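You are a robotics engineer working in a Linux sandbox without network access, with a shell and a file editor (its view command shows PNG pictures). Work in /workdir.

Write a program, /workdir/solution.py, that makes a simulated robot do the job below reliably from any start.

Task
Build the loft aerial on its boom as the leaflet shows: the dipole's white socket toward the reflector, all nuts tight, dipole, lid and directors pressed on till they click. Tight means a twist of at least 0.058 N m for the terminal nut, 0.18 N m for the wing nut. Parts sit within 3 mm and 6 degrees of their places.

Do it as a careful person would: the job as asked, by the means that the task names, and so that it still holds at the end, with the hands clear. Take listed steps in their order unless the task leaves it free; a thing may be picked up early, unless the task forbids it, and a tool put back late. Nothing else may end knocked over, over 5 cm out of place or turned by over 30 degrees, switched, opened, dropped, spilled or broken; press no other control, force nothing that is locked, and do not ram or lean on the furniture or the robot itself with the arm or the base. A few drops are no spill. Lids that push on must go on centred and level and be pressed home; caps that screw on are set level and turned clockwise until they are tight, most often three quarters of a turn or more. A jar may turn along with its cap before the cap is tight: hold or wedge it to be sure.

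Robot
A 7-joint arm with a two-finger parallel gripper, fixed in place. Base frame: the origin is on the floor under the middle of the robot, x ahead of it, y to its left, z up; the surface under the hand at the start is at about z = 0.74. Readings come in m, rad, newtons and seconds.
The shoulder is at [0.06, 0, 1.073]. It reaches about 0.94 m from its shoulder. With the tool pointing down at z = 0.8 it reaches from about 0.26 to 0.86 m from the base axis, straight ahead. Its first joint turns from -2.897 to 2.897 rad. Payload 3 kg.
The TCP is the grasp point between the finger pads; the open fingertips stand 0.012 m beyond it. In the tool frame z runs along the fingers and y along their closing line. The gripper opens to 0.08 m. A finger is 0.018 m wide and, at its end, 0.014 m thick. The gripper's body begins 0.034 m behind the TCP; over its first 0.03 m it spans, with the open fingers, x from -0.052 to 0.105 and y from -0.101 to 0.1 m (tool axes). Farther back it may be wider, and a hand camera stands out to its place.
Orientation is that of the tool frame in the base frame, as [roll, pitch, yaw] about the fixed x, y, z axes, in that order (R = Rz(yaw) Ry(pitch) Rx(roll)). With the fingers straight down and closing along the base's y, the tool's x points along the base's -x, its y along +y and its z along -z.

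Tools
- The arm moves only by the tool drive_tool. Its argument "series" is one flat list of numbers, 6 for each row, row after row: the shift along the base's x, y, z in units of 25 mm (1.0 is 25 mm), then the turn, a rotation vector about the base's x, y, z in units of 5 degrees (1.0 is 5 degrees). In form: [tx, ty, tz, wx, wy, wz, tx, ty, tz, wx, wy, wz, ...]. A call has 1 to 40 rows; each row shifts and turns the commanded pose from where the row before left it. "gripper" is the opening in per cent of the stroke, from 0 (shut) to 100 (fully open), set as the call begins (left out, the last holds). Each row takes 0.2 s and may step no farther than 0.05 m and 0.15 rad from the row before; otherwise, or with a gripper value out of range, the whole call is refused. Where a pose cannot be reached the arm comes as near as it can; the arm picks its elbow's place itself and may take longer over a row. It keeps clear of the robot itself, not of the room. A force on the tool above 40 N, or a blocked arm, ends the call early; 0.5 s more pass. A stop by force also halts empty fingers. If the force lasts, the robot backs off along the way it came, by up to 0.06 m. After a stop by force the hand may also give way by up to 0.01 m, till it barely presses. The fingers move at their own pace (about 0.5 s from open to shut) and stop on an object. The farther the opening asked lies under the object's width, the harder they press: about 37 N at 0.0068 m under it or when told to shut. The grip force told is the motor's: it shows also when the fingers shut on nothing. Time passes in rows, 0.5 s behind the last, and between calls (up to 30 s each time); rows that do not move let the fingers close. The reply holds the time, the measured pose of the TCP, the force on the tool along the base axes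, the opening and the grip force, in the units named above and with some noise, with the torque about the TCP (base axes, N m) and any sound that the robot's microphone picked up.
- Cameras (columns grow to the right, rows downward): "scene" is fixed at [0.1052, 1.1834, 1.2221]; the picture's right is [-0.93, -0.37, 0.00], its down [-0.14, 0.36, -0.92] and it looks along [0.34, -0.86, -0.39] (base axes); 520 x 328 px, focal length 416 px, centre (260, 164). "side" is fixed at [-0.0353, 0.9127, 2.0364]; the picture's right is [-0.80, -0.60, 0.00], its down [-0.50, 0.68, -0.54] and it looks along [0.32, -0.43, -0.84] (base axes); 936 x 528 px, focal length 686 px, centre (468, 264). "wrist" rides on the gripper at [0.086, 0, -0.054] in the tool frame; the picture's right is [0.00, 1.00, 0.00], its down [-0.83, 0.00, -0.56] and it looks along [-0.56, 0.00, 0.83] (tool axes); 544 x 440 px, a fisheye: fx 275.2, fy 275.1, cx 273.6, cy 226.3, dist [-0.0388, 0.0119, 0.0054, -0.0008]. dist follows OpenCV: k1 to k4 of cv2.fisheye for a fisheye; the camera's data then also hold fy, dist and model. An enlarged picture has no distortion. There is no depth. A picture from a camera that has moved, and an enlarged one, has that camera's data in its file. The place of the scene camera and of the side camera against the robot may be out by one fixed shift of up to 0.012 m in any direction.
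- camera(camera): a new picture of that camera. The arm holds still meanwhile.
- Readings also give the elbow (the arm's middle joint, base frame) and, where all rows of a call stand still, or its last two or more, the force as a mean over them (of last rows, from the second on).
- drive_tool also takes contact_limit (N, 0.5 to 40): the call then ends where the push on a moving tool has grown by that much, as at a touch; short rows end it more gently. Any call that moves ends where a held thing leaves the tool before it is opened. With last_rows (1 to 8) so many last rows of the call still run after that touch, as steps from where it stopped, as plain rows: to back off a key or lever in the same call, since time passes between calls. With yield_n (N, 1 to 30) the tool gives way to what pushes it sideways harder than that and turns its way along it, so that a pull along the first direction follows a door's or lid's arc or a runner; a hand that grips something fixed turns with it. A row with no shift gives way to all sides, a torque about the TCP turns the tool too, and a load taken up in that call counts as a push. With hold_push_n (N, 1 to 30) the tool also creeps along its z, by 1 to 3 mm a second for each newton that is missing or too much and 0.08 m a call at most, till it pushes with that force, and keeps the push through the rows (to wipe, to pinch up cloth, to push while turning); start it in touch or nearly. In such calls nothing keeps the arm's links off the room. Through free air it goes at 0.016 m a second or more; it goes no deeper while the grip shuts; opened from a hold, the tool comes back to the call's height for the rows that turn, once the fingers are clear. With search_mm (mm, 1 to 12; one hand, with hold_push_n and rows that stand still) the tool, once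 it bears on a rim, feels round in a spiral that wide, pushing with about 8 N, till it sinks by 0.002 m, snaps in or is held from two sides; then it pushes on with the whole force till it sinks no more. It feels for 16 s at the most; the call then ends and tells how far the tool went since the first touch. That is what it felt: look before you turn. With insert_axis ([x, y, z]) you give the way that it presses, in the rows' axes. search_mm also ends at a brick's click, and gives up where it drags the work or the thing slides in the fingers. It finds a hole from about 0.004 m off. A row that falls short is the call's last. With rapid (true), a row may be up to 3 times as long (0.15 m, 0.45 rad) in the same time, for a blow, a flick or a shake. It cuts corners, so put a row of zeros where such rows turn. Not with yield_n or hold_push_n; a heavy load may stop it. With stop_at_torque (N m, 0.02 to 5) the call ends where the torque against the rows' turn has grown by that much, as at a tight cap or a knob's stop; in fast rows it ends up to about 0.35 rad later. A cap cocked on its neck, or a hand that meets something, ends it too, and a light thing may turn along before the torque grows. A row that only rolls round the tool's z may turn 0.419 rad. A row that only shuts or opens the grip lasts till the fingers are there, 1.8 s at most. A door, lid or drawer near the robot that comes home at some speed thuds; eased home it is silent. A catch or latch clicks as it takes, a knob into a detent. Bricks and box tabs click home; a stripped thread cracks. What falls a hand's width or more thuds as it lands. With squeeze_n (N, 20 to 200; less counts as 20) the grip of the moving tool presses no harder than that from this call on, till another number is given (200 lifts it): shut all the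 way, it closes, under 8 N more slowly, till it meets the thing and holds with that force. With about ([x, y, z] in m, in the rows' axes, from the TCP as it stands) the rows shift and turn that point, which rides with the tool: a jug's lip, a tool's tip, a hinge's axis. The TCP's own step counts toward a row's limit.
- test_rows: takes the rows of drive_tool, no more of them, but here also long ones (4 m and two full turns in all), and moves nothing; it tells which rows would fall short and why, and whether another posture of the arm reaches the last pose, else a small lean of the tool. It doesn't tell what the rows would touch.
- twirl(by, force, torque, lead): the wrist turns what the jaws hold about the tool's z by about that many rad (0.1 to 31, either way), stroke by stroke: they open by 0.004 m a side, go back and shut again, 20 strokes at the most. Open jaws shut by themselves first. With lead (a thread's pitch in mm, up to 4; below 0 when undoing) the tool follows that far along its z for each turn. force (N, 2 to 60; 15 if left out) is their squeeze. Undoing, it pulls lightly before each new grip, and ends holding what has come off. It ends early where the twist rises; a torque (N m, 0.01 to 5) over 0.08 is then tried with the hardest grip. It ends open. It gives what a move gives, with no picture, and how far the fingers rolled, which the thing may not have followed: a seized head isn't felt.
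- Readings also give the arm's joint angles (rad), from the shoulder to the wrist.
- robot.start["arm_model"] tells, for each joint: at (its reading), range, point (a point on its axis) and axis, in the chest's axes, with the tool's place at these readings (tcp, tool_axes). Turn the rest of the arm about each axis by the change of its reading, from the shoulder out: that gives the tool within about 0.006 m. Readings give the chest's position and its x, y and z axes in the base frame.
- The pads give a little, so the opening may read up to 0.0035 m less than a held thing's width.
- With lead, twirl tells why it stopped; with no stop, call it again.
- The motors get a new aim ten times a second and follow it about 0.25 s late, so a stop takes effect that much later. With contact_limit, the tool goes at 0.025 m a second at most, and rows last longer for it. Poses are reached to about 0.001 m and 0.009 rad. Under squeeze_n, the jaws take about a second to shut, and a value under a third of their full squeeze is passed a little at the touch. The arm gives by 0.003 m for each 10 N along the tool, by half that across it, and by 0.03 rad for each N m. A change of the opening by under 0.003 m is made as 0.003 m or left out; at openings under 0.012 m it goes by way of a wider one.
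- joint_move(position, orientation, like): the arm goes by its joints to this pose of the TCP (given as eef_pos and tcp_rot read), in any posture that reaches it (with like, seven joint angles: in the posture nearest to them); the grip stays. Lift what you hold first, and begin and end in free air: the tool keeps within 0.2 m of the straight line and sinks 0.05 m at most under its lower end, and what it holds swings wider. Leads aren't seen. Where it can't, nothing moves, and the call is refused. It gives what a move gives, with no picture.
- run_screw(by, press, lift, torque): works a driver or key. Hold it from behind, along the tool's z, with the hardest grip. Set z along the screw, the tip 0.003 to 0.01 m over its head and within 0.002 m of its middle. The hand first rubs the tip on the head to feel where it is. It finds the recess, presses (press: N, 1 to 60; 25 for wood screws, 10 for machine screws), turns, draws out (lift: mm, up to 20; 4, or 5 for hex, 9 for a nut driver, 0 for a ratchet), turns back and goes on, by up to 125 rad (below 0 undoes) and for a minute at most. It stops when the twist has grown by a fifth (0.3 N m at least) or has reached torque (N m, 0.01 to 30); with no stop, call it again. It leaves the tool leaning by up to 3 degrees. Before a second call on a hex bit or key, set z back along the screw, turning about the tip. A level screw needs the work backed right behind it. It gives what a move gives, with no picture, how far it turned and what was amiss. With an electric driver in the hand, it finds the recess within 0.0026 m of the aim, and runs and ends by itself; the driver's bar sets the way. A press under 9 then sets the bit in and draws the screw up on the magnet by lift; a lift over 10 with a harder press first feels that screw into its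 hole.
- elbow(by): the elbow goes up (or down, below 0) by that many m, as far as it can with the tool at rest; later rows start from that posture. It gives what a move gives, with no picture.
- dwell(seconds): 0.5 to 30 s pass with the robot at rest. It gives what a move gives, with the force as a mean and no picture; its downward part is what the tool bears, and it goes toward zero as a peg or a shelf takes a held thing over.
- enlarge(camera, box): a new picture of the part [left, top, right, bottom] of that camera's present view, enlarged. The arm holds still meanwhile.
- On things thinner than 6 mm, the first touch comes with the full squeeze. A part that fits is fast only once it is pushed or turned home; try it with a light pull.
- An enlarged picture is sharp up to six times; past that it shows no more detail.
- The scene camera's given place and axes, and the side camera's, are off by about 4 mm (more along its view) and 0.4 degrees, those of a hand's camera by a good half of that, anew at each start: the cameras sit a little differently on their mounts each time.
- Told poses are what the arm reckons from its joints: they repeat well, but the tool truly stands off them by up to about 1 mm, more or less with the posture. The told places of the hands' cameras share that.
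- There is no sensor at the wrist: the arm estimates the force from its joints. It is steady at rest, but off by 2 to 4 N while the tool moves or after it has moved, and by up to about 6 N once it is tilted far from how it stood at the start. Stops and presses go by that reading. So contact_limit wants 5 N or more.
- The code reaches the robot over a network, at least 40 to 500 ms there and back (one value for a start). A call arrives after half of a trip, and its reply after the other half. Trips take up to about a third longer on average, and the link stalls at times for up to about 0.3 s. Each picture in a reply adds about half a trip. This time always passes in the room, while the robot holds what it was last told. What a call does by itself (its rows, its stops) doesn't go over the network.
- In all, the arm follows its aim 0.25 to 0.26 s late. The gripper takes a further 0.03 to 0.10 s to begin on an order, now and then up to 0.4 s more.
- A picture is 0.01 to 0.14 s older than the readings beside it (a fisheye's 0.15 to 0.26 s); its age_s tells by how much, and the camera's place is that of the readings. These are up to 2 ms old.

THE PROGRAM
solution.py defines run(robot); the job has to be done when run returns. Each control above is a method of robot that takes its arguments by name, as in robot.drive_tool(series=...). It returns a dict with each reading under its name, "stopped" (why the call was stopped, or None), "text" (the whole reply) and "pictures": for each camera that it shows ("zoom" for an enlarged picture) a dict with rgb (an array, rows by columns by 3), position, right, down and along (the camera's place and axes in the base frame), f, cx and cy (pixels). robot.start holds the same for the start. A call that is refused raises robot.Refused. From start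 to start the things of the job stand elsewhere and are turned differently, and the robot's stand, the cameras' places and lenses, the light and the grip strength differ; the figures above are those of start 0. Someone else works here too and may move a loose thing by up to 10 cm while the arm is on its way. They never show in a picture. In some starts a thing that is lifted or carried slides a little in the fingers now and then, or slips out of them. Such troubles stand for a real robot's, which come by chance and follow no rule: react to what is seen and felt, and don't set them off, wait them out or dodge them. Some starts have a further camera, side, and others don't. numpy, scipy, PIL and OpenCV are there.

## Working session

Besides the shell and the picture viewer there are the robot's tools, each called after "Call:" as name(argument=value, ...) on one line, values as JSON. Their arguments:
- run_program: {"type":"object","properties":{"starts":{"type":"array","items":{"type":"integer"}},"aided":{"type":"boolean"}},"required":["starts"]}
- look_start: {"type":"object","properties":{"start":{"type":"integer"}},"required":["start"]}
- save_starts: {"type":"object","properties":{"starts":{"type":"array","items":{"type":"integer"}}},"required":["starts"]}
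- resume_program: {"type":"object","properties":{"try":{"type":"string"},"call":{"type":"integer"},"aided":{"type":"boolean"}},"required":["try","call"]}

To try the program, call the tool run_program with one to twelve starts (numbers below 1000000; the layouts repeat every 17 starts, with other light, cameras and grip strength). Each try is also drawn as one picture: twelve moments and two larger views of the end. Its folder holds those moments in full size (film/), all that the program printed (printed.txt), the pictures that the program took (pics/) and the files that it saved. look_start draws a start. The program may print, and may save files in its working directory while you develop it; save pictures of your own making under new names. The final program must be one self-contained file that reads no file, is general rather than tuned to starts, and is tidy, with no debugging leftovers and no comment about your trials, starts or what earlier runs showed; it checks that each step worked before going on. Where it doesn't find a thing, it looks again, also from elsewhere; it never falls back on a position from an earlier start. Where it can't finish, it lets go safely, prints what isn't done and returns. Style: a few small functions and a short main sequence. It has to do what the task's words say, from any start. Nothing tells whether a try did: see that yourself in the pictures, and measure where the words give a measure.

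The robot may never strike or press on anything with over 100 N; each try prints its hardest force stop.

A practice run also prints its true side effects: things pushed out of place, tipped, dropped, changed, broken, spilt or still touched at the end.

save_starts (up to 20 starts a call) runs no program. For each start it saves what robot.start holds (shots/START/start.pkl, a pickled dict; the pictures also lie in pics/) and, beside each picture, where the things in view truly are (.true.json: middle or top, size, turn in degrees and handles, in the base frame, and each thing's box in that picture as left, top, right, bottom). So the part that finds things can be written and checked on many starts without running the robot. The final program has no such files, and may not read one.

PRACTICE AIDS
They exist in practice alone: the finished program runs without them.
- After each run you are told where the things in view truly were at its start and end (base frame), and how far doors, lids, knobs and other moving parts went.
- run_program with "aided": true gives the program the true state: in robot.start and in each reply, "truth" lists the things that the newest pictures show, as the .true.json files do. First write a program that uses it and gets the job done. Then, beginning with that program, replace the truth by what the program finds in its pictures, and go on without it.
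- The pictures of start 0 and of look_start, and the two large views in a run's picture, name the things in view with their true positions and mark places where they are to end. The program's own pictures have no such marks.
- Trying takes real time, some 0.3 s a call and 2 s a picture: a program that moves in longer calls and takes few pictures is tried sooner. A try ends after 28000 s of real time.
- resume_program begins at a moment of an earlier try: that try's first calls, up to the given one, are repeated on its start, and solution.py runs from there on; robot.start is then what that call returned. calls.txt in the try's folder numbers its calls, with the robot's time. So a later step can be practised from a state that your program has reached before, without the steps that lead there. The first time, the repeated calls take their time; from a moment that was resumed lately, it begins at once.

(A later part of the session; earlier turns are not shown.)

```bash
cd /workdir && cat src/g_plan.py
```

```text
# ---------------------------------------------------------------- choosing grasps and places

STANDOFF, TIP_GAP, EDGE_ROOM, MARGINS = 0.035, 1.2 * MM, 0.17, (7 * MM, 2.5 * MM)
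FREE_X, FREE_Y = (-0.285, 0.76), (-0.195, 0.26)
ELBOW_ROOM = Shape([("air", post(0, 0, (0, 1), 140))], 2.0)
CARRY_LEANS, TURN_LEANS = (0, -18, 16, -30, 32, -40, -50), (-52, -48, -25, 0, 30, 34)
WRISTS = (0.0, -2.3, 2.3)
# From how far off (degrees) a part falls into its upright rest or into another one, where that is unusual.
LANDING_TILTS = {(BOARD, True): (4, 8, 12, 55, 68), (WING_NUT, True): (4, 8, 12, 24, 35.5), (DIPOLE, False): (1, 3)}


class Station:
    """A pose of the tool at the work with the arm's posture, and the ways from there into free air
    for the hand with its load and for the empty hand."""

    def __init__(self, tool, posture, laden, empty):
        self.tool, self.posture, self.laden, self.empty = tool, posture, laden, empty

    def follow(self, values):
        """Shifts and turns the station along with its part."""
        change = on_table(self.tool, values) @ inv(self.tool)
        self.tool, self.laden, self.empty = change @ self.tool, change @ self.laden, change @ self.empty


class Grasp:
    """The tool's pose in a part's frame, and the opening to come and go with. A grasp for turning
    the part has a landing: the part's pose as it is set down, and as it then settles."""

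    def __init__(self, hold, tool, cost, margin, landing=None):
        self.hold, self.tool, self.cost, self.margin, self.landing = hold, tool, cost, margin, landing
        self.opening = min(0.08, hold.width + 0.004 + 1.2 * margin)
        self.hand = hand_shape(round(self.opening / MM))

    def fits(self, part, closing_hand):
        points = apply(inv(self.tool), part.shape.cloud)
        return self.hand.clearance(points, 2 * MM) > MM and closing_hand.clearance(points, MM) > 0

    def bites(self, part):
        """Whether something of the part lies well between the pads."""
        x, _, z = apply(inv(self.tool), np.vstack([part.shape.cloud, part.shape.points])).T
        return ((np.abs(x) < 5 * MM) & (z < 4.5 * MM) & (z > -0.02)).any()


def rough_holds(room, part):
    """Holds made up for a part as it lies: level ones across its top, at places along its length
    and in directions taken from the boom's."""
    cloud, count = apply(part.pose, np.vstack([part.shape.cloud, part.shape.corners])), int(part.shape.high[1] / 0.02)
    for y in 0.0185 * np.arange(-count, count + 1):
        spans = []
        for angle in heading(room.table[:3, 0]) + np.arange(0, 180, 15):
            frame = shift(*apply(part.pose, part.kind.middle + y * Y)) @ turn(Z, angle)
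            slab = apply(inv(frame), cloud)
            slab = slab[np.abs(slab[:, 1]) < 0.0095]
            slab = slab[slab[:, 2] > slab[:, 2].max(initial=-1) - 0.02] / MM
            if len(slab) and np.ptp(slab[:, 0]) < 72:
                middle = (slab.min(0) + slab.max(0)) / 2 * MM
                spans.append((np.ptp(slab[:, 0]), inv(part.pose) @ frame @ shift(*middle)))
        for width, T in spans:
            twist = 5 + np.degrees(np.arctan2(width - min(span[0] for span in spans), 18))
            yield Hold(T[:3, 3] / MM, T[:3, 0], width, slack=10, twist=twist)


def grasps_at(room, part, pose, holds, leans, margin):
    """The ways of putting the hand to those of the holds that are level, clear of the table and of
    the part itself. Where the hand leans most, it may also stop short of a rough hold."""
    grasps = []
    for hold, side, lean in itertools.product(holds, SIDES, leans):
        across, hand = side * pose[:3, :3] @ hold.axis, hand_shape(round(hold.width / MM) + 2)
        for short in (0, 4 * MM, 7 * MM)[:3 if hold.rough and lean < -35 else 1] * bool(abs(across[2]) < 0.15):
            tool = pointing_down(apply(pose, hold.point) + short * np.cross(across, Z), heading(across) - 90, lean)
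            rise = max(0.0, TIP_GAP - room.over_table(hand, tool))
            off_middle = np.linalg.norm((hold.point - part.kind.middle)[:2])
            cost = abs(lean) / 40 + hold.twist / 10 + off_middle / 0.04 + rise / 0.01 + short / 0.002
            grasp = Grasp(hold, inv(pose) @ shift(z=rise) @ tool, cost, margin)
            if rise <= hold.slack and grasp.fits(part, hand) and (not hold.rough or grasp.bites(part)):
                grasps.append(grasp)
    return grasps


def way_out(room, tool, hand, margin, sideways=False, load=None, beside=None):
    """The shortest clear way between a pose at the work and one with open air above, or None. A
    part, given as its shape with its pose, may go along as a load or stay beside the hand."""
    checks = [(room, [(hand, np.eye(4))], margin)]
    if beside:
        checks.append((Room(room.table, [beside]), [(hand, np.eye(4))], 0.0))
    if not all(among.passable(bodies, [tool], least) for among, bodies, least in checks):
        return None
    if load:
        checks.append((room, [(load[0], inv(tool) @ load[1])], np.clip(room.around(*load) - MM, -2 * MM, 0.5 * MM)))
    bearings = np.r_[heading(tool[:3, 1]) + (90, 270), heading(room.table[:3, 0]) + np.arange(0, 360, 45)]
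    steps = [np.zeros(3), -0.025 * tool[:3, 2]][::1 if load else -1]
    steps += [length * turn(Z, angle)[:3, 0] for length in (0.03, 0.06, 0.1, 0.15) * sideways for angle in bearings]
    lift = 3 * MM * Z * bool(load)
    for step in steps:
        way = [shift(*offset) @ tool for offset in (lift, step + lift, step + (STANDOFF - step[2]) * Z)]
        poses = between(way[0], way[1], 0.005) + between(way[1], way[2], 0.005)
        poses += between(way[2], shift(z=0.13) @ way[2], 0.012)
        if all(among.passable(bodies, poses[::-1], least) for among, bodies, least in checks):
            return way
    return None


def reachable(kinematics, room, tools, costs=0.0, wrists=(0.0,)):
    """Index and posture for those of the tool's poses that the arm can take, the easiest first."""
    for wrist in wrists if len(tools) else ():
        postures, reached = kinematics.postures(np.array(tools), wrist)
        reached &= room.forearm_clear(kinematics, postures)
        totals = np.where(reached, kinematics.strain(postures) + costs, np.inf)
        yield from ((i, postures[i]) for i in np.argsort(totals) if totals[i] < np.inf)


def pickups(kinematics, room, part, pose, grasps, sideways=True):
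    """Those of the grasps that can be made and left with the part, best first, each with its station.
    For rough holds, the last resort, the wrist may be rolled over."""
    tools = [pose @ grasp.tool for grasp in grasps]
    costs = [grasp.cost + part.setbacks(tool) for grasp, tool in zip(grasps, tools)]
    wrists = WRISTS if any(grasp.hold.rough for grasp in grasps) else WRISTS[:1]
    for i, posture in reachable(kinematics, room, tools, costs, wrists):
        grasp, tool = grasps[i], tools[i]
        empty = way_out(room, tool, grasp.hand, grasp.margin, sideways, beside=(part.shape, pose))
        if laden := empty and way_out(room, tool, grasp.hand, grasp.margin, sideways, load=(part.shape, pose)):
            yield grasp, Station(tool, posture, laden, empty)


def plan_mount(kinematics, bench, room, part, pose, margin):
    """A firm grasp for an upright part with its station at the table, and its pose on the seat with
    the arm's posture there; or None."""
    firm = [hold for hold in part.kind.holds if hold.firm and upright(pose)]
    for grasp, source in pickups(kinematics, room, part, pose, grasps_at(room, part, pose, firm, [0], margin)):
        seats = bench.seat(part) @ part.kind.twins
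        in_reach = reachable(kinematics, room, seats @ grasp.tool)
        for i, posture in sorted(in_reach, key=lambda found: abs(found[1][6] + 1.3)):
            if way_out(room, seats[i] @ grasp.tool, hand_shape(round(grasp.hold.width / MM) + 3), 0.3 * MM):
                return grasp, source, seats[i], posture
    return None


def turns_to(room, part, pose, rest, margin):
    """Grasps by which a part can be turned so nearly into another of its rests that it falls into it."""
    found, up = [], pose[:3, :3] @ rest[2, :3]
    tilts = np.array(LANDING_TILTS.get((part.kind, upright(rest)), (4, 8, 12)))
    for grasp in grasps_at(room, part, pose, part.kind.holds, TURN_LEANS + (-12,) * (part.kind is DIPOLE), margin):
        axis = (pose @ grasp.tool)[:3, 1]
        angle = np.degrees(np.arctan2(np.cross(up, Z) @ axis, up[2]))
        for tilt in np.sign(angle) * tilts if abs(axis @ up) < 0.3 else ():
            turned = about_middle(part.kind, pose, np.r_[0, 0, 0, axis * np.radians(angle - tilt)])
            tipped = room.set_down(part.shape, turned)
            pivot = min(apply(tipped, part.shape.corners), key=lambda corner: corner[2])
            settled = room.set_down(part.shape, shift(*pivot) @ turn(axis, tilt) @ shift(*-pivot) @ tipped)
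            tool = tipped @ grasp.tool
            fingertips = apply(room.to_table @ tool, box((-0.009, 0.009), (0,), (0.012,)))[:, 2].min()
            rise = max(0.0, TIP_GAP - fingertips)
            cost = grasp.cost + abs(tilt) / 8 + tool[2, 2]
            new = Grasp(grasp.hold, inv(tipped) @ shift(z=rise) @ tool, cost, margin, (tipped, settled))
            lowest = min(room.over_table(new.hand, T @ new.tool) for T in (pose, tipped))
            falls_free = new.hand.clearance(apply(inv(tipped @ new.tool) @ settled, part.shape.cloud), MM) > 0.5 * MM
            if (tool[2, 2] < -0.5 and rise <= new.hold.slack and lowest > 0.8 * TIP_GAP
                    and new.fits(part, new.hand) and falls_free):
                found.append(new)
                break
    return found


def laid_down(room, part, grasp):
    """The pose in which a part is put down: as it lay or, if it leaned on something, as low as the hand can lay it."""
    axis, poses = (part.pose @ grasp.tool)[:3, 1], []
    for angle in np.radians(range(-60, 61, 5)) if part.leans else [0]:
        T = room.set_down(part.shape, about_middle(part.kind, part.pose, np.r_[0, 0, 0, axis * angle]))
        if angle == 0 or (T @ grasp.tool)[2, 2] < -0.7:
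            poses.append(shift(z=max(0.0, 0.8 * TIP_GAP - room.over_table(grasp.hand, T @ grasp.tool))) @ T)
    return min(poses, key=lambda T: apply(T, part.kind.middle)[2])


def places(rooms, part, pose, near, slop):
    """Moves of a pose to free places on the table, by a shift and a turn about the upright, each
    with its cost. Roomy places away from tall things and the table's edge, and near to a point, come
    first. The part may land off its place by a slop."""
    cell, table, middle = 0.005, rooms[0].table, apply(pose, part.kind.middle)
    local = apply(inv(table), np.vstack([room.cloud for room in rooms]))
    xs, ys = (np.arange(low, high, cell) for low, high in (FREE_X, FREE_Y))

    def distances(points):
        free = np.uint8(np.histogram2d(*points[:, :2].T, bins=(xs, ys))[0] == 0)
        grid = cell * cv2.distanceTransform(free, cv2.DIST_L2, 3).T
        return lambda spots: cv2.remap(grid, np.float32((spots[..., :2] - (xs[0], ys[0])) / cell),
                                       None, cv2.INTER_NEAREST)

    from_things, from_tall_things = distances(local), distances(local[(local[:, 2] > 0.045) & (local[:, 2] < 0.15)])
    spots = np.stack(np.meshgrid(xs[::4], ys[::4], [0.0]), -1).reshape(-1, 3)
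    points = apply(table, spots)
    spot_costs = (np.maximum(0, 0.12 - from_tall_things(spots[None])[0]) / 0.025
                  + np.linalg.norm(points - near, axis=1) / 0.25
                  + np.maximum(0, np.abs(np.linalg.norm(points[:, :2], axis=1) - 0.56) - 0.15) / 0.04
                  + np.maximum(0, TABLE_FRONT + EDGE_ROOM - spots[:, 1]) / 0.022)
    footprint = (apply(pose, part.shape.cloud[::len(part.shape.cloud) // 60 + 1]) - middle) @ table[:3, :3]
    found = []
    for yaw in range(-180, 180, 20):
        gaps = from_things(spots[:, None] + apply(turn(Z, yaw), footprint)).min(1) - slop
        costs = spot_costs + np.maximum(0, 0.05 - gaps) / 0.015 + abs(yaw) / 240
        found += [(cost, yaw, *point[:2]) for cost, point in zip(costs[gaps > 0.015], points[gaps > 0.015])]
    for cost, yaw, x, y in sorted(found):
        yield cost, shift(x, y) @ turn(Z, yaw) @ shift(*-middle[:2])


def plan_place(kinematics, rooms, part, grasp, near, leads_on):
    """A station for setting the held part down so that the work leads on from there, and the
    part's pose there; or None."""
    tipped, settled = grasp.landing or [laid_down(rooms[0], part, grasp)] * 2
    moves, tried = places(rooms, part, settled, near, part.kind.radius * np.sin(np.radians(grasp.hold.twist))), []
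    while len(tried) < 30 and (batch := list(itertools.islice(moves, 300))):
        tools = [move @ tipped @ grasp.tool for _, move in batch]
        for i, posture in reachable(kinematics, rooms[0], tools, [cost for cost, _ in batch]):
            pose = batch[i][1] @ settled
            if any(distance < 0.045 and angle < 30 for distance, angle in (gap(pose, T) for T in tried)):
                continue
            held = part.shape, batch[i][1] @ tipped
            if laden := way_out(rooms[0], tools[i], grasp.hand, grasp.margin + 3 * MM, load=held):
                empty = way_out(rooms[0], tools[i], grasp.hand, grasp.margin, beside=held)
                if empty and leads_on(pose):
                    return Station(tools[i], posture, laden, empty), pose
                tried.append(pose)
    return None


def off_the_edge(kinematics, room, station, bodies):
    """A pose close over a station's way out, as much farther from the table's edge as is wise and clear."""
    start = station.laden[-1]
    lack = TABLE_FRONT + EDGE_ROOM - apply(room.to_table, start[:3, 3])[1]
    for length, rise in itertools.product(np.arange(lack, 0.015, -0.02), (0.0, 0.02)):
        end = shift(*length * room.table[:3, 1] + rise * Z) @ start
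        postures, reached = kinematics.solve(np.array([end, shift(z=0.1) @ end]), [station.posture] * 2, 12)
        way = between(start, end, 0.008) + between(end, shift(z=0.13) @ end, 0.012)
        if reached.all() and room.forearm_clear(kinematics, postures).all() and room.passable(bodies, way, MARGINS[0]):
            return end
    return start


def plan_shift(kinematics, rooms, part, grasps, leads_on):
    """One of the grasps with its stations for taking the part to a place from which the work leads
    on, and the part's pose there; or None."""
    for grasp, source in itertools.islice(pickups(kinematics, rooms[0], part, part.pose, grasps), 4):
        if found := plan_place(kinematics, rooms, part, grasp, source.laden[-1][:3, 3], leads_on):
            return grasp, source, *found
    return None


def on_wing_tips(table, T):
    """The pose that a lying wing nut takes when its wings are pressed down."""
    rest = WING_NUT.rests[-1]
    return shift(*apply(T, WING_NUT.middle)[:2], table[2, 3]) @ turn(Z, heading(T[:3, 2]) - heading(rest[:3, 2])) @ rest


def plan_levelling(kinematics, room, part):
    """A station with the fingertips just over the wings of a wing nut that has rolled on to one wing; or None."""
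    if part.kind is WING_NUT and abs(part.pose[2, 0]) > 0.15:
        spot = np.r_[apply(part.pose, (0, 0, 0.0235))[:2], room.table[2, 3] + 0.018]
        tools = [pointing_down(spot, heading(part.pose[:3, 2]) + yaw) for yaw in (0, 180)]
        for i, posture in reachable(kinematics, room, tools, [part.setbacks(tool) for tool in tools]):
            if way := way_out(room, shift(z=0.01) @ tools[i], hand_shape(17), MARGINS[1], sideways=True):
                if room.passable([(hand_shape(17), np.eye(4))], [tools[i]], MARGINS[1]):
                    return Station(tools[i], posture, way, way)
    return None


def plan_preparation(kinematics, bench, part, away_from=None):
    """The next move toward the part's standing upright where it can be taken for mounting."""
    room, ahead, pose, roomy = bench.room(part), bench.room_ahead(part), part.pose, MARGINS[0] + 2 * MM
    rooms = [room, ahead] + ([Room(room.table, [(ELBOW_ROOM, shift(*away_from.middle))])] if away_from else [])

    def better_rests(T):
        return [rest for rest in part.kind.rests[:1 if part.kind is WING_NUT else None] if rest[2, 2] > T[2, 2] + 0.02]

    def leads_on(T):
        if part.leans:
            return True
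        if upright(T):
            return plan_mount(kinematics, bench, ahead, part, T, roomy)
        T = on_wing_tips(bench.table, T) if part.kind is WING_NUT else T
        return any(any(pickups(kinematics, ahead, part, T, turns_to(ahead, part, T, rest, roomy), False))
                   for rest in better_rests(T))

    def options():
        for rest, margin in itertools.product([] if part.leans else better_rests(pose), MARGINS):
            yield turns_to(room, part, pose, rest, margin)
        for margin in MARGINS:
            yield grasps_at(room, part, pose, part.kind.holds, CARRY_LEANS, margin)
        for margin in (*MARGINS, MM):
            yield grasps_at(room, part, pose, rough_holds(room, part), CARRY_LEANS, margin)

    return next(filter(None, (plan_shift(kinematics, rooms, part, grasps, leads_on) for grasps in options())), None)


def plan_progress(kinematics, bench, part):
    """The part with the plan of its preparation or, if it is hemmed in, a neighbour with a plan for
    moving it away. For the wing nut's sake, that may be the reflector, which nothing holds as yet."""
    movable = bench.loose() + [other for other in bench.parts[:1] if other.mounted and part.kind is WING_NUT]
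    gaps = {other: cKDTree(apply(other.pose, other.shape.cloud)).query(part.middle)[0] for other in movable}
    for other in sorted(gaps, key=lambda other: (other is not part, other.mounted, gaps[other])):
        away_from = None if other is part else part
        if gaps[other] < ELBOW_ROOM.high[0] and (plan := plan_preparation(kinematics, bench, other, away_from)):
            return other, plan
    return part, None


def stays_in_reach(kinematics, bench, part):
    """Whether the part lies on the table and can still be lifted straight up when its step comes:
    by an upright hand, if it has to be turned anyway."""
    ahead, leans = bench.room_ahead(part), CARRY_LEANS if upright(part.pose) else [0]
    grasps = [] if part.leans else grasps_at(ahead, part, part.pose, part.kind.holds, leans, MARGINS[0])
    return any(pickups(kinematics, ahead, part, part.pose, grasps, False))


# ---------------------------------------------------------------- raking out a part that the fingers cannot get at

RAKE_LEANS, RAKE_MARGIN, RAKE_GAP = (0, 25, -25, -50), 4 * MM, 7 * MM


class Rake:
    """A spare director held by one end. Its tool is the hand's pose with the other end just over
    the origin and pointing along x; its body is the room that hand and director take up together."""

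    def __init__(self, room, part, grasp, source):
        self.part, self.grasp, self.source = part, grasp, source
        tip = grasp.hold.point * (1, -1, 1) - 6 * MM * np.sign(grasp.hold.point[1]) * Y
        bearing = heading(part.pose[:3, :3] @ (tip - grasp.hold.point))
        pose = room.set_down(part.shape, turn(Y, 15 if upright(part.pose) else 6) @ turn(Z, -bearing) @ part.pose)
        self.tool = shift(*-apply(pose, tip)[:2], 2.5 * MM) @ pose @ grasp.tool
        solids = hand_shape(8).solids + [apply(inv(grasp.tool), solid) for solid in part.shape.solids]
        self.body = Shape([("hand", solid / MM) for solid in solids], 20.0)


def rakes(kinematics, bench, part):
    """The ways of taking up a spare director with the fingers upright or pointing toward its free end."""
    spare = [other for other in bench.loose() if other.kind in (LONG, MEDIUM, SHORT) and other is not part]
    for other in sorted(spare, key=lambda other: upright(other.pose)):
        room, ends = bench.room(other), [hold for hold in other.kind.holds if abs(hold.point[1]) > 0.05]
        grasps = [grasp for grasp in grasps_at(room, other, other.pose, ends, RAKE_LEANS, MARGINS[0])
                  if grasp.tool[1, 2] * np.sign(grasp.hold.point[1]) < 0.1 and not other.leans]
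        yield from (Rake(room, other, *found) for found in pickups(kinematics, room, other, other.pose, grasps, False))


def pushes(room, part):
    """Free ways over the table that take a part away from tall things, from the table's edge and
    from the end of the arm's reach; the best first."""
    heights, least = apply(room.to_table, room.cloud)[:, 2], min(room.around(part.shape, part.pose), 0) - MM
    tall = 0.02 * np.unique((room.cloud[(heights > 0.035) & (heights < 0.15), :2] / 0.02).round(), axis=0)

    def hardship(way):
        point = part.middle + way
        crowding = np.linalg.norm(np.maximum(0, 0.14 - np.linalg.norm(tall - point[:2], axis=1)))
        return (crowding / 3 + max(0, np.linalg.norm(point[:2]) - 0.76) + 0.1 * np.linalg.norm(way)
                + max(0, TABLE_FRONT + 0.12 - apply(room.to_table, point)[1]))

    ways = [length * turn(Z, angle)[:3, :3] @ room.table[:3, 0]
            for angle in range(0, 360, 15) for length in (0.03, 0.06, 0.09, 0.13)]
    for way in sorted(ways, key=hardship):
        if hardship(way) < hardship(0 * way) - 0.008:
            if room.passable([(part.shape, np.eye(4))], between(part.pose, shift(*way) @ part.pose, 0.005), least):
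                yield way


def behind(part, way):
    """Places for a rake's tip, with x along its rod, from which it would push a part along a way:
    with the tip beyond the part's middle, or just beyond its nearer end."""
    for angle, side in itertools.product((90, 70, 110), SIDES):
        frame = turn(Z, heading(way) - side * angle)
        along, across, _ = apply(inv(frame) @ part.pose, part.shape.cloud).T
        for tip in (along.mean() + 0.025, along.min() + 0.035):
            yield frame @ shift(tip, side * ((side * across)[along < tip + 0.005].min() - 4.5 * MM - RAKE_GAP))


def plan_raking(kinematics, bench, part):
    """A rake, its station behind the part and the way along which it pushes; or None."""
    room, choice = bench.room(part), list(itertools.islice(rakes(kinematics, bench, part), 16))
    for way in pushes(room, part) if choice else ():
        sweep, ease = shift(*way + RAKE_GAP * way / np.linalg.norm(way)), shift(*-RAKE_GAP * way / np.linalg.norm(way))
        found = [(rake, tool) for T in behind(part, way) for rake in choice for tool in [T @ rake.tool]
                 if room.passable([(rake.body, np.eye(4))], between(sweep @ tool, tool, 0.007), RAKE_MARGIN)]
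        for i, posture in reachable(kinematics, room, [tool for _, tool in found], wrists=WRISTS):
            rake, tool = found[i]
            inward = way_out(room, tool, rake.body, RAKE_MARGIN, True, beside=(part.shape, part.pose))
            if onward := inward and way_out(room, ease @ sweep @ tool, rake.body, RAKE_MARGIN, True):
                postures, reached = kinematics.solve(np.array(inward + onward), [posture] * 6, 12)
                if reached.all() and room.forearm_clear(kinematics, postures).all():
                    return rake, Station(tool, posture, inward, [sweep @ tool] + onward), way
    return None
```

```bash
cd /workdir && cat src/h_handle.py
```

```text
# ---------------------------------------------------------------- looking for parts

def look_at(arm, bench, spot, reach, distance, side=Z, part=None):
    """A picture of a spot's surroundings, taken from a side given in the boom's axes."""
    room = bench.room()
    travel(arm, room, *viewpoint(arm, room, spot, distance, bench.table[:3, :3] @ side, bench.things(part)))
    return arm.look(spot, reach)


def find_leaflet(arm, bench):
    for side in ((0, -0.5, 1), (-0.4, -0.4, 1), (0.4, -0.4, 1), (0, -0.2, 1)):
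        view = look_at(arm, bench, apply(bench.table, (0.2, 0.2, 0.08)), 0.33, 0.55, side)
        if (pose := spot_leaflet(view, bench)) is not None:
            return pose
    raise Trouble("the leaflet was not found")


def overhead_looks(bench):
    return [(apply(bench.table, (x, y, 0)), 0.24, 0.45, Z)
            for x, y in ((0.55, -0.05), (0.55, 0.17), (0.2, 0.12), (0.2, -0.07), (-0.15, -0.05), (-0.17, 0.17))]


def look_all_round(arm, bench, part, spot):
    """Looks for a part that may lie on or against other things, from all sides of a spot."""
    views = []
    for side in (Z, *SLANTS):
        with contextlib.suppress(NoWay):
            views.append(look_at(arm, bench, np.r_[spot[:2], bench.boom[2, 3]], 0.17, 0.3, side, part))
    if len(views) > 1:
        find_in_space(views, bench, part, spot)
    log('ROUND', len(VIEWS) - 1, part.kind.name, 'LEANS' * part.leans, part.pose is not None and check(part.kind, part.pose))


def survey(arm, bench, wanted, near=None):
    """Looks for the wanted parts: round a spot, over the whole table from above, up on the boom,
    and over the whole table from the sides."""
    def scan(looks):
        for look in looks:
            if any(part.pose is None for part in wanted):
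                with contextlib.suppress(NoWay):
                    notice(look_at(arm, bench, *look), bench)
                log('survey', len(VIEWS) - 1, 'missing', [part.kind.name for part in bench.missing()])

    spots = [] if near is None else [near]
    scan([(spot, 0.17, 0.33, side) for spot in spots for side in (Z, *SLANTS)] + overhead_looks(bench))
    for part, spot in itertools.product(wanted, spots + [apply(bench.boom, (x, 0, 0)) for x in (0.06, 0.33)]):
        if part.pose is None and part.tumbled:
            look_all_round(arm, bench, part, spot)
    scan((apply(bench.table, (x, y, 0)), 0.17, 0.33, side)
         for side in SLANTS for x in (-0.25, -0.02, 0.2, 0.42, 0.65) for y in (-0.08, 0.14))
    for part in wanted:
        part.vain_searches += part.pose is None


def locate(arm, bench, part):
    """Measures a loose part from close by, and looks for it if it is not where it was."""
    kind, alike = part.kind, next(kinds for kinds in LOOK_ALIKES if part.kind in kinds)
    for _ in range(5):
        if part.pose is None:
            survey(arm, bench, [part], part.last_spot)
        if part.pose is None:
            break
        if part.leans or part.mounted:
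            return
        side = next(part.slants) if part.tumbled else SLANTS[0] if kind is WING_NUT else Z
        view = look_at(arm, bench, part.middle, kind.radius + 0.03, 0.17 + kind.radius, side, part)
        found = identify(view, bench, bench.things(part), alike, [kind] if part.tumbled else [], part.middle, 0.02)
        log('locate', len(VIEWS) - 1, kind.name, 'as', found.kind.name, found.sure, 'q', found.quality, 'sight', found.in_sight, 'edges', found.edges, 'moved', np.linalg.norm(apply(found.pose, found.kind.middle) - part.middle) * 1000, 'up', found.pose[2, 2], check(found.kind, found.pose))
        as_before = found.edges > 0.7 and gap(found.pose, part.pose)[0] < 6 * MM
        good = found.kind is kind and (found.sure or as_before)
        if part.tumbled and not (good and found.edges > 0.75):
            look_all_round(arm, bench, part, part.middle)
        if part.leans:
            return
        if good:
            part.pose, part.glimpsed, part.tumbled = found.pose, False, part.tumbled and not upright(found.pose)
            return
        part.lose(part.middle)
        part.tumbled = True
        notice(view, bench)
    raise Trouble(f"the {kind.name} was not found")


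def corners(part, pose):
    return apply(pose, box(*zip(part.shape.low, part.shape.high)))


# ---------------------------------------------------------------- taking and putting down

SLIDES = ([shift(z=z * MM) for z in (0, 4, 8, 12, 16)] + [shift(x=x * MM) for x in (-8, -4, 4, 8)]
          + [turn(Y, angle) for angle in (-12, -6, 6, 12)])


def holding(arm, grasp):
    """Whether the fingers press on something about as wide as the hold."""
    narrowest = 0.3 * MM if grasp.hold.rough else max(0.3 * MM, grasp.hold.width - 5.5 * MM)
    return narrowest < arm.opening < grasp.hold.width + 2 * MM and arm.reading["grip_force"] > 5


def in_hand(view, part, blockers):
    """The tool's pose in the frame of the part that it holds, as a view shows it, and the share of
    the part's edges that bear this out. The part may have slid."""
    def fitted(slide):
        def pose(values):
            return view.tool @ slide @ nudge(values) @ inv(part.grasp.tool)

        spread = (1.0 * MM, 0.4 * MM, 0.8 * MM, 0.008, 0.01, 0.012)
        values, share = fit(lambda at: [(view, part.shape, pose(at), view.hand() + blockers)],
                            spread, (1.5, 0.8, 0.4, 0.2))
        return inv(pose(values)) @ view.tool, share

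    fits = [fitted(slide) for slide in SLIDES]
    held, share = max(fits, key=lambda found: found[1] + 0.1 * (found is fits[0]))
    log('in hand', len(VIEWS) - 1, part.kind.name, share, (inv(held) @ part.grasp.tool)[:3, 3] * 1000, np.degrees(rotvec(inv(held) @ part.grasp.tool)), check(part.kind, view.tool @ inv(held)), [round(f[1], 2) for f in fits] if fits[0][1] < max(f[1] for f in fits) - 0.03 else '')
    return held, share


def approach(arm, bench, part, station, opening):
    """Brings the hand to just above a part, looks at the part once more unless it is hidden from
    there, and corrects the station by what it sees."""
    bench.in_work, others = part, bench.things(part)
    part.failures.append(station.tool)
    arm.grip(opening)
    travel(arm, bench.room(), station.empty[-1], station.posture)
    view = arm.look(corners(part, part.pose), 0.006)
    if in_view(view, part.kind, part.pose, others) > 0.5:
        pose, share = max((refine(view, part.kind, part.pose, others, reach, 1.5) for reach in (2.0, 4.5)),
                          key=lambda found: found[1])
        log('standoff', len(VIEWS) - 1, share, (pose - part.pose)[:3, 3] * 1000, gap(pose, part.pose)[1], check(part.kind, pose))
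        if share < 0.42 or faces_about(view, part.kind, pose, others):
            raise Trouble(f"the {part.kind.name} is not where it was")
        change = pose @ inv(part.pose)
        station.follow(np.r_[(change @ station.tool - station.tool)[:2, 3], 0, rotvec(change)[2]])
        part.pose = pose


def level_wings(arm, bench, part, station):
    """Presses both wings of a wing nut down, so that it lies level on their tips."""
    log('LEVEL')
    approach(arm, bench, part, station, 0.017)
    if arm.move(*station.empty[-2::-1], contact_limit=8):
        arm.move(shift(z=-1.5 * MM) @ station.tool, step=0.001, contact_limit=5)
    log('pressed', (arm.tool - station.tool)[:3, 3] * 1000)
    arm.move(*station.empty, contact_limit=12)
    part.pose = on_wing_tips(bench.table, part.pose)


def take(arm, bench, part, grasp, source):
    """Grips a part and lifts it."""
    approach(arm, bench, part, source, grasp.opening)
    kind, pose = part.kind, part.pose
    if arm.move(*source.empty[-2::-1], contact_limit=8):
        arm.settle(source.tool, contact_limit=8)
    if gap(arm.tool, source.tool)[0] > 2.5 * MM:
        arm.move(*source.empty[1:], contact_limit=12)
        raise Bump(f"the fingers were stopped short of the {kind.name}")
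    if not arm.grip(0, squeeze_n=60):
        arm.move(shift(z=MM) @ arm.aim)
        arm.grip(0)
    grasp.tool = inv(pose) @ arm.tool
    log('gripped', arm.opening * 1000, grasp.hold.width * 1000, (arm.tool - source.tool)[:3, 3] * 1000)
    if not holding(arm, grasp):
        let_go(arm, part, grasp, source, pose)
        raise Trouble(f"the grip on the {kind.name} missed")
    part.grasp, part.source, part.mounted = grasp, source, False
    if not arm.move(*source.laden, step=0.01, contact_limit=12) or not holding(arm, grasp):
        raise Trouble(f"the {kind.name} did not come up with the hand")


def let_go(arm, part, grasp, station, pose):
    arm.grip(grasp.opening)
    part.pose, part.grasp = pose, None
    back = inv(station.tool) @ arm.tool
    arm.move(*(T @ back for T in station.empty[1:]), contact_limit=12)


def carry(arm, bench, part, goal, posture):
    """Takes a part that has just been lifted away from the table's edge, and then to a goal."""
    room, load = bench.room(part), (part.shape, inv(part.grasp.tool))
    inward = off_the_edge(arm.kinematics, room, part.source, [(hand_shape(round(arm.opening / MM)), np.eye(4)), load])
    if inward is part.source.laden[-1] or arm.move(inward, step=0.02):
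        travel(arm, room, goal, posture, [load])
    if arm.reading["stopped"] or not holding(arm, part.grasp):
        raise Trouble(f"the {part.kind.name} has left the fingers")


def lower(arm, station):
    """Lowers what the hand holds to a station at the table, and tells how far short of it it stopped."""
    if arm.move(*station.laden[-2::-1], contact_limit=8):
        arm.move(station.tool, step=0.002, contact_limit=6)
    log('down', (arm.tool - station.tool)[:3, 3] * 1000)
    return gap(arm.tool, station.tool)[0]


def slid_onto_table(arm, bench, part):
    """Whether the camera shows the held part standing on the table, lower in the fingers than it was."""
    view = arm.look(corners(part, arm.tool @ inv(part.grasp.tool)), 0.02)
    held, share = in_hand(view, part, bench.things(part))
    return share > 0.5 and bench.room(part).over_table(part.shape, arm.tool @ inv(held)) < 5 * MM


def relocate(arm, bench, part, grasp, source, target, settled):
    """Takes a part to another place on the table, turning it on the way if the grasp is meant for that."""
    log('PREP', part.kind.name, 'hold', 'rough' if grasp.hold.rough else part.kind.holds.index(grasp.hold), 'twist', grasp.hold.twist, 'margin', grasp.margin, 'lean', np.degrees(np.arcsin(-source.tool[2, 0])), np.degrees(np.arcsin(-target.tool[2, 0])), 'to', apply(inv(bench.table), settled[:3, 3])[:2], 'tilt', np.degrees(np.arccos(np.clip([part.pose[2, 2], settled[2, 2]], -1, 1))).round())
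    take(arm, bench, part, grasp, source)
    carry(arm, bench, part, target.laden[-1], target.posture)
    early = bool(lower(arm, target) > (max(0.025, part.kind.radius) if part.leans or grasp.hold.rough else 0.005))
    if early and not slid_onto_table(arm, bench, part):
        raise Bump(f"the {part.kind.name} touched down early")
    let_go(arm, part, grasp, target, settled)
    part.failures.clear()
    part.tumbled, part.leans, part.glimpsed = part.tumbled or early or grasp.hold.rough, False, True


def rake_out(arm, bench, part, rake, station, way):
    """Pushes a part over the table with the free end of a spare director, and lays that back."""
    log('RAKE', part.kind.name, apply(inv(bench.table), part.middle), way @ bench.table[:3, :3], rake.part.kind.name, upright(rake.part.pose), station.tool[2, :3], station.posture)
    take(arm, bench, rake.part, rake.grasp, rake.source)
    carry(arm, bench, rake.part, station.laden[-1], station.posture)
    swept = lower(arm, station) < 5 * MM and arm.move(station.empty[0], step=0.005, contact_limit=7)
    arm.move(*(station.empty if swept else station.laden), contact_limit=10)
    part.pose = shift(*way * swept) @ part.pose
    part.tumbled, part.leans, part.glimpsed, rake.part.glimpsed = True, False, True, True
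    if not holding(arm, rake.grasp):
        raise Trouble(f"the {rake.part.kind.name} has left the fingers")
    put_back(arm, bench, rake.part)
    rake.part.failures.clear()


def prepare(arm, bench, part):
    """Makes one move toward the part's standing upright where it can be taken for mounting."""
    if station := plan_levelling(arm.kinematics, bench.room(part), part):
        return level_wings(arm, bench, part, station)
    moved, plan = plan_progress(arm.kinematics, bench, part)
    if moved is not part:
        locate(arm, bench, moved)
        if plan := plan_preparation(arm.kinematics, bench, moved, part):
            relocate(arm, bench, moved, *plan)
        return locate(arm, bench, moved)
    if plan:
        return relocate(arm, bench, part, *plan)
    if plan := plan_raking(arm.kinematics, bench, part):
        return rake_out(arm, bench, part, *plan)
    part.failures.clear()
    raise Trouble(f"the hand cannot get at the {part.kind.name}")


def withdraw(arm):
    """Sets down whatever the hand still holds, right where it is, and takes the hand clear of the work."""
    if arm.opening > 0.3 * MM and arm.reading["grip_force"] > 5:
        arm.move(shift(z=TABLE_Z - arm.aim[2, 3]) @ arm.aim, step=0.01, contact_limit=6)
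        arm.grip(arm.opening + 0.008)
    arm.move(raised(arm.aim, TABLE_Z + 0.25), contact_limit=15)


def put_back(arm, bench, part):
    """Returns the held part to where it was taken or, if there is no way there, sets it down on the spot."""
    for _ in range(3):
        with contextlib.suppress(Trouble):
            arm.move(raised(arm.aim, min(arm.aim[2, 3] + 0.04, bench.boom[2, 3] + 0.08)), contact_limit=15)
            travel(arm, bench.room(part), part.source.laden[-1], part.source.posture,
                   [(part.shape, inv(part.grasp.tool))])
            lower(arm, part.source)
            return let_go(arm, part, part.grasp, part.source, part.pose)
    return withdraw(arm)


def recover(arm, bench, bumped):
    """Gets the hand free and empty after trouble, and looks for the part that was in work; after a
    bump, at all the others too."""
    part = bench.in_work
    if part.grasp and arm.opening > 0.3 * MM:
        put_back(arm, bench, part)
    if part.pose is not None:
        part.lose(np.r_[arm.tool[:2, 3], bench.table[2, 3]] if part.grasp else part.middle)
    part.tumbled = True
    arm.move(shift(z=0.04) @ arm.aim, contact_limit=15)
    for look in overhead_looks(bench) * bumped:
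        notice(look_at(arm, bench, *look), bench)
    survey(arm, bench, [other for other in bench.missing() if other is part or not other.vain_searches], part.last_spot)
```

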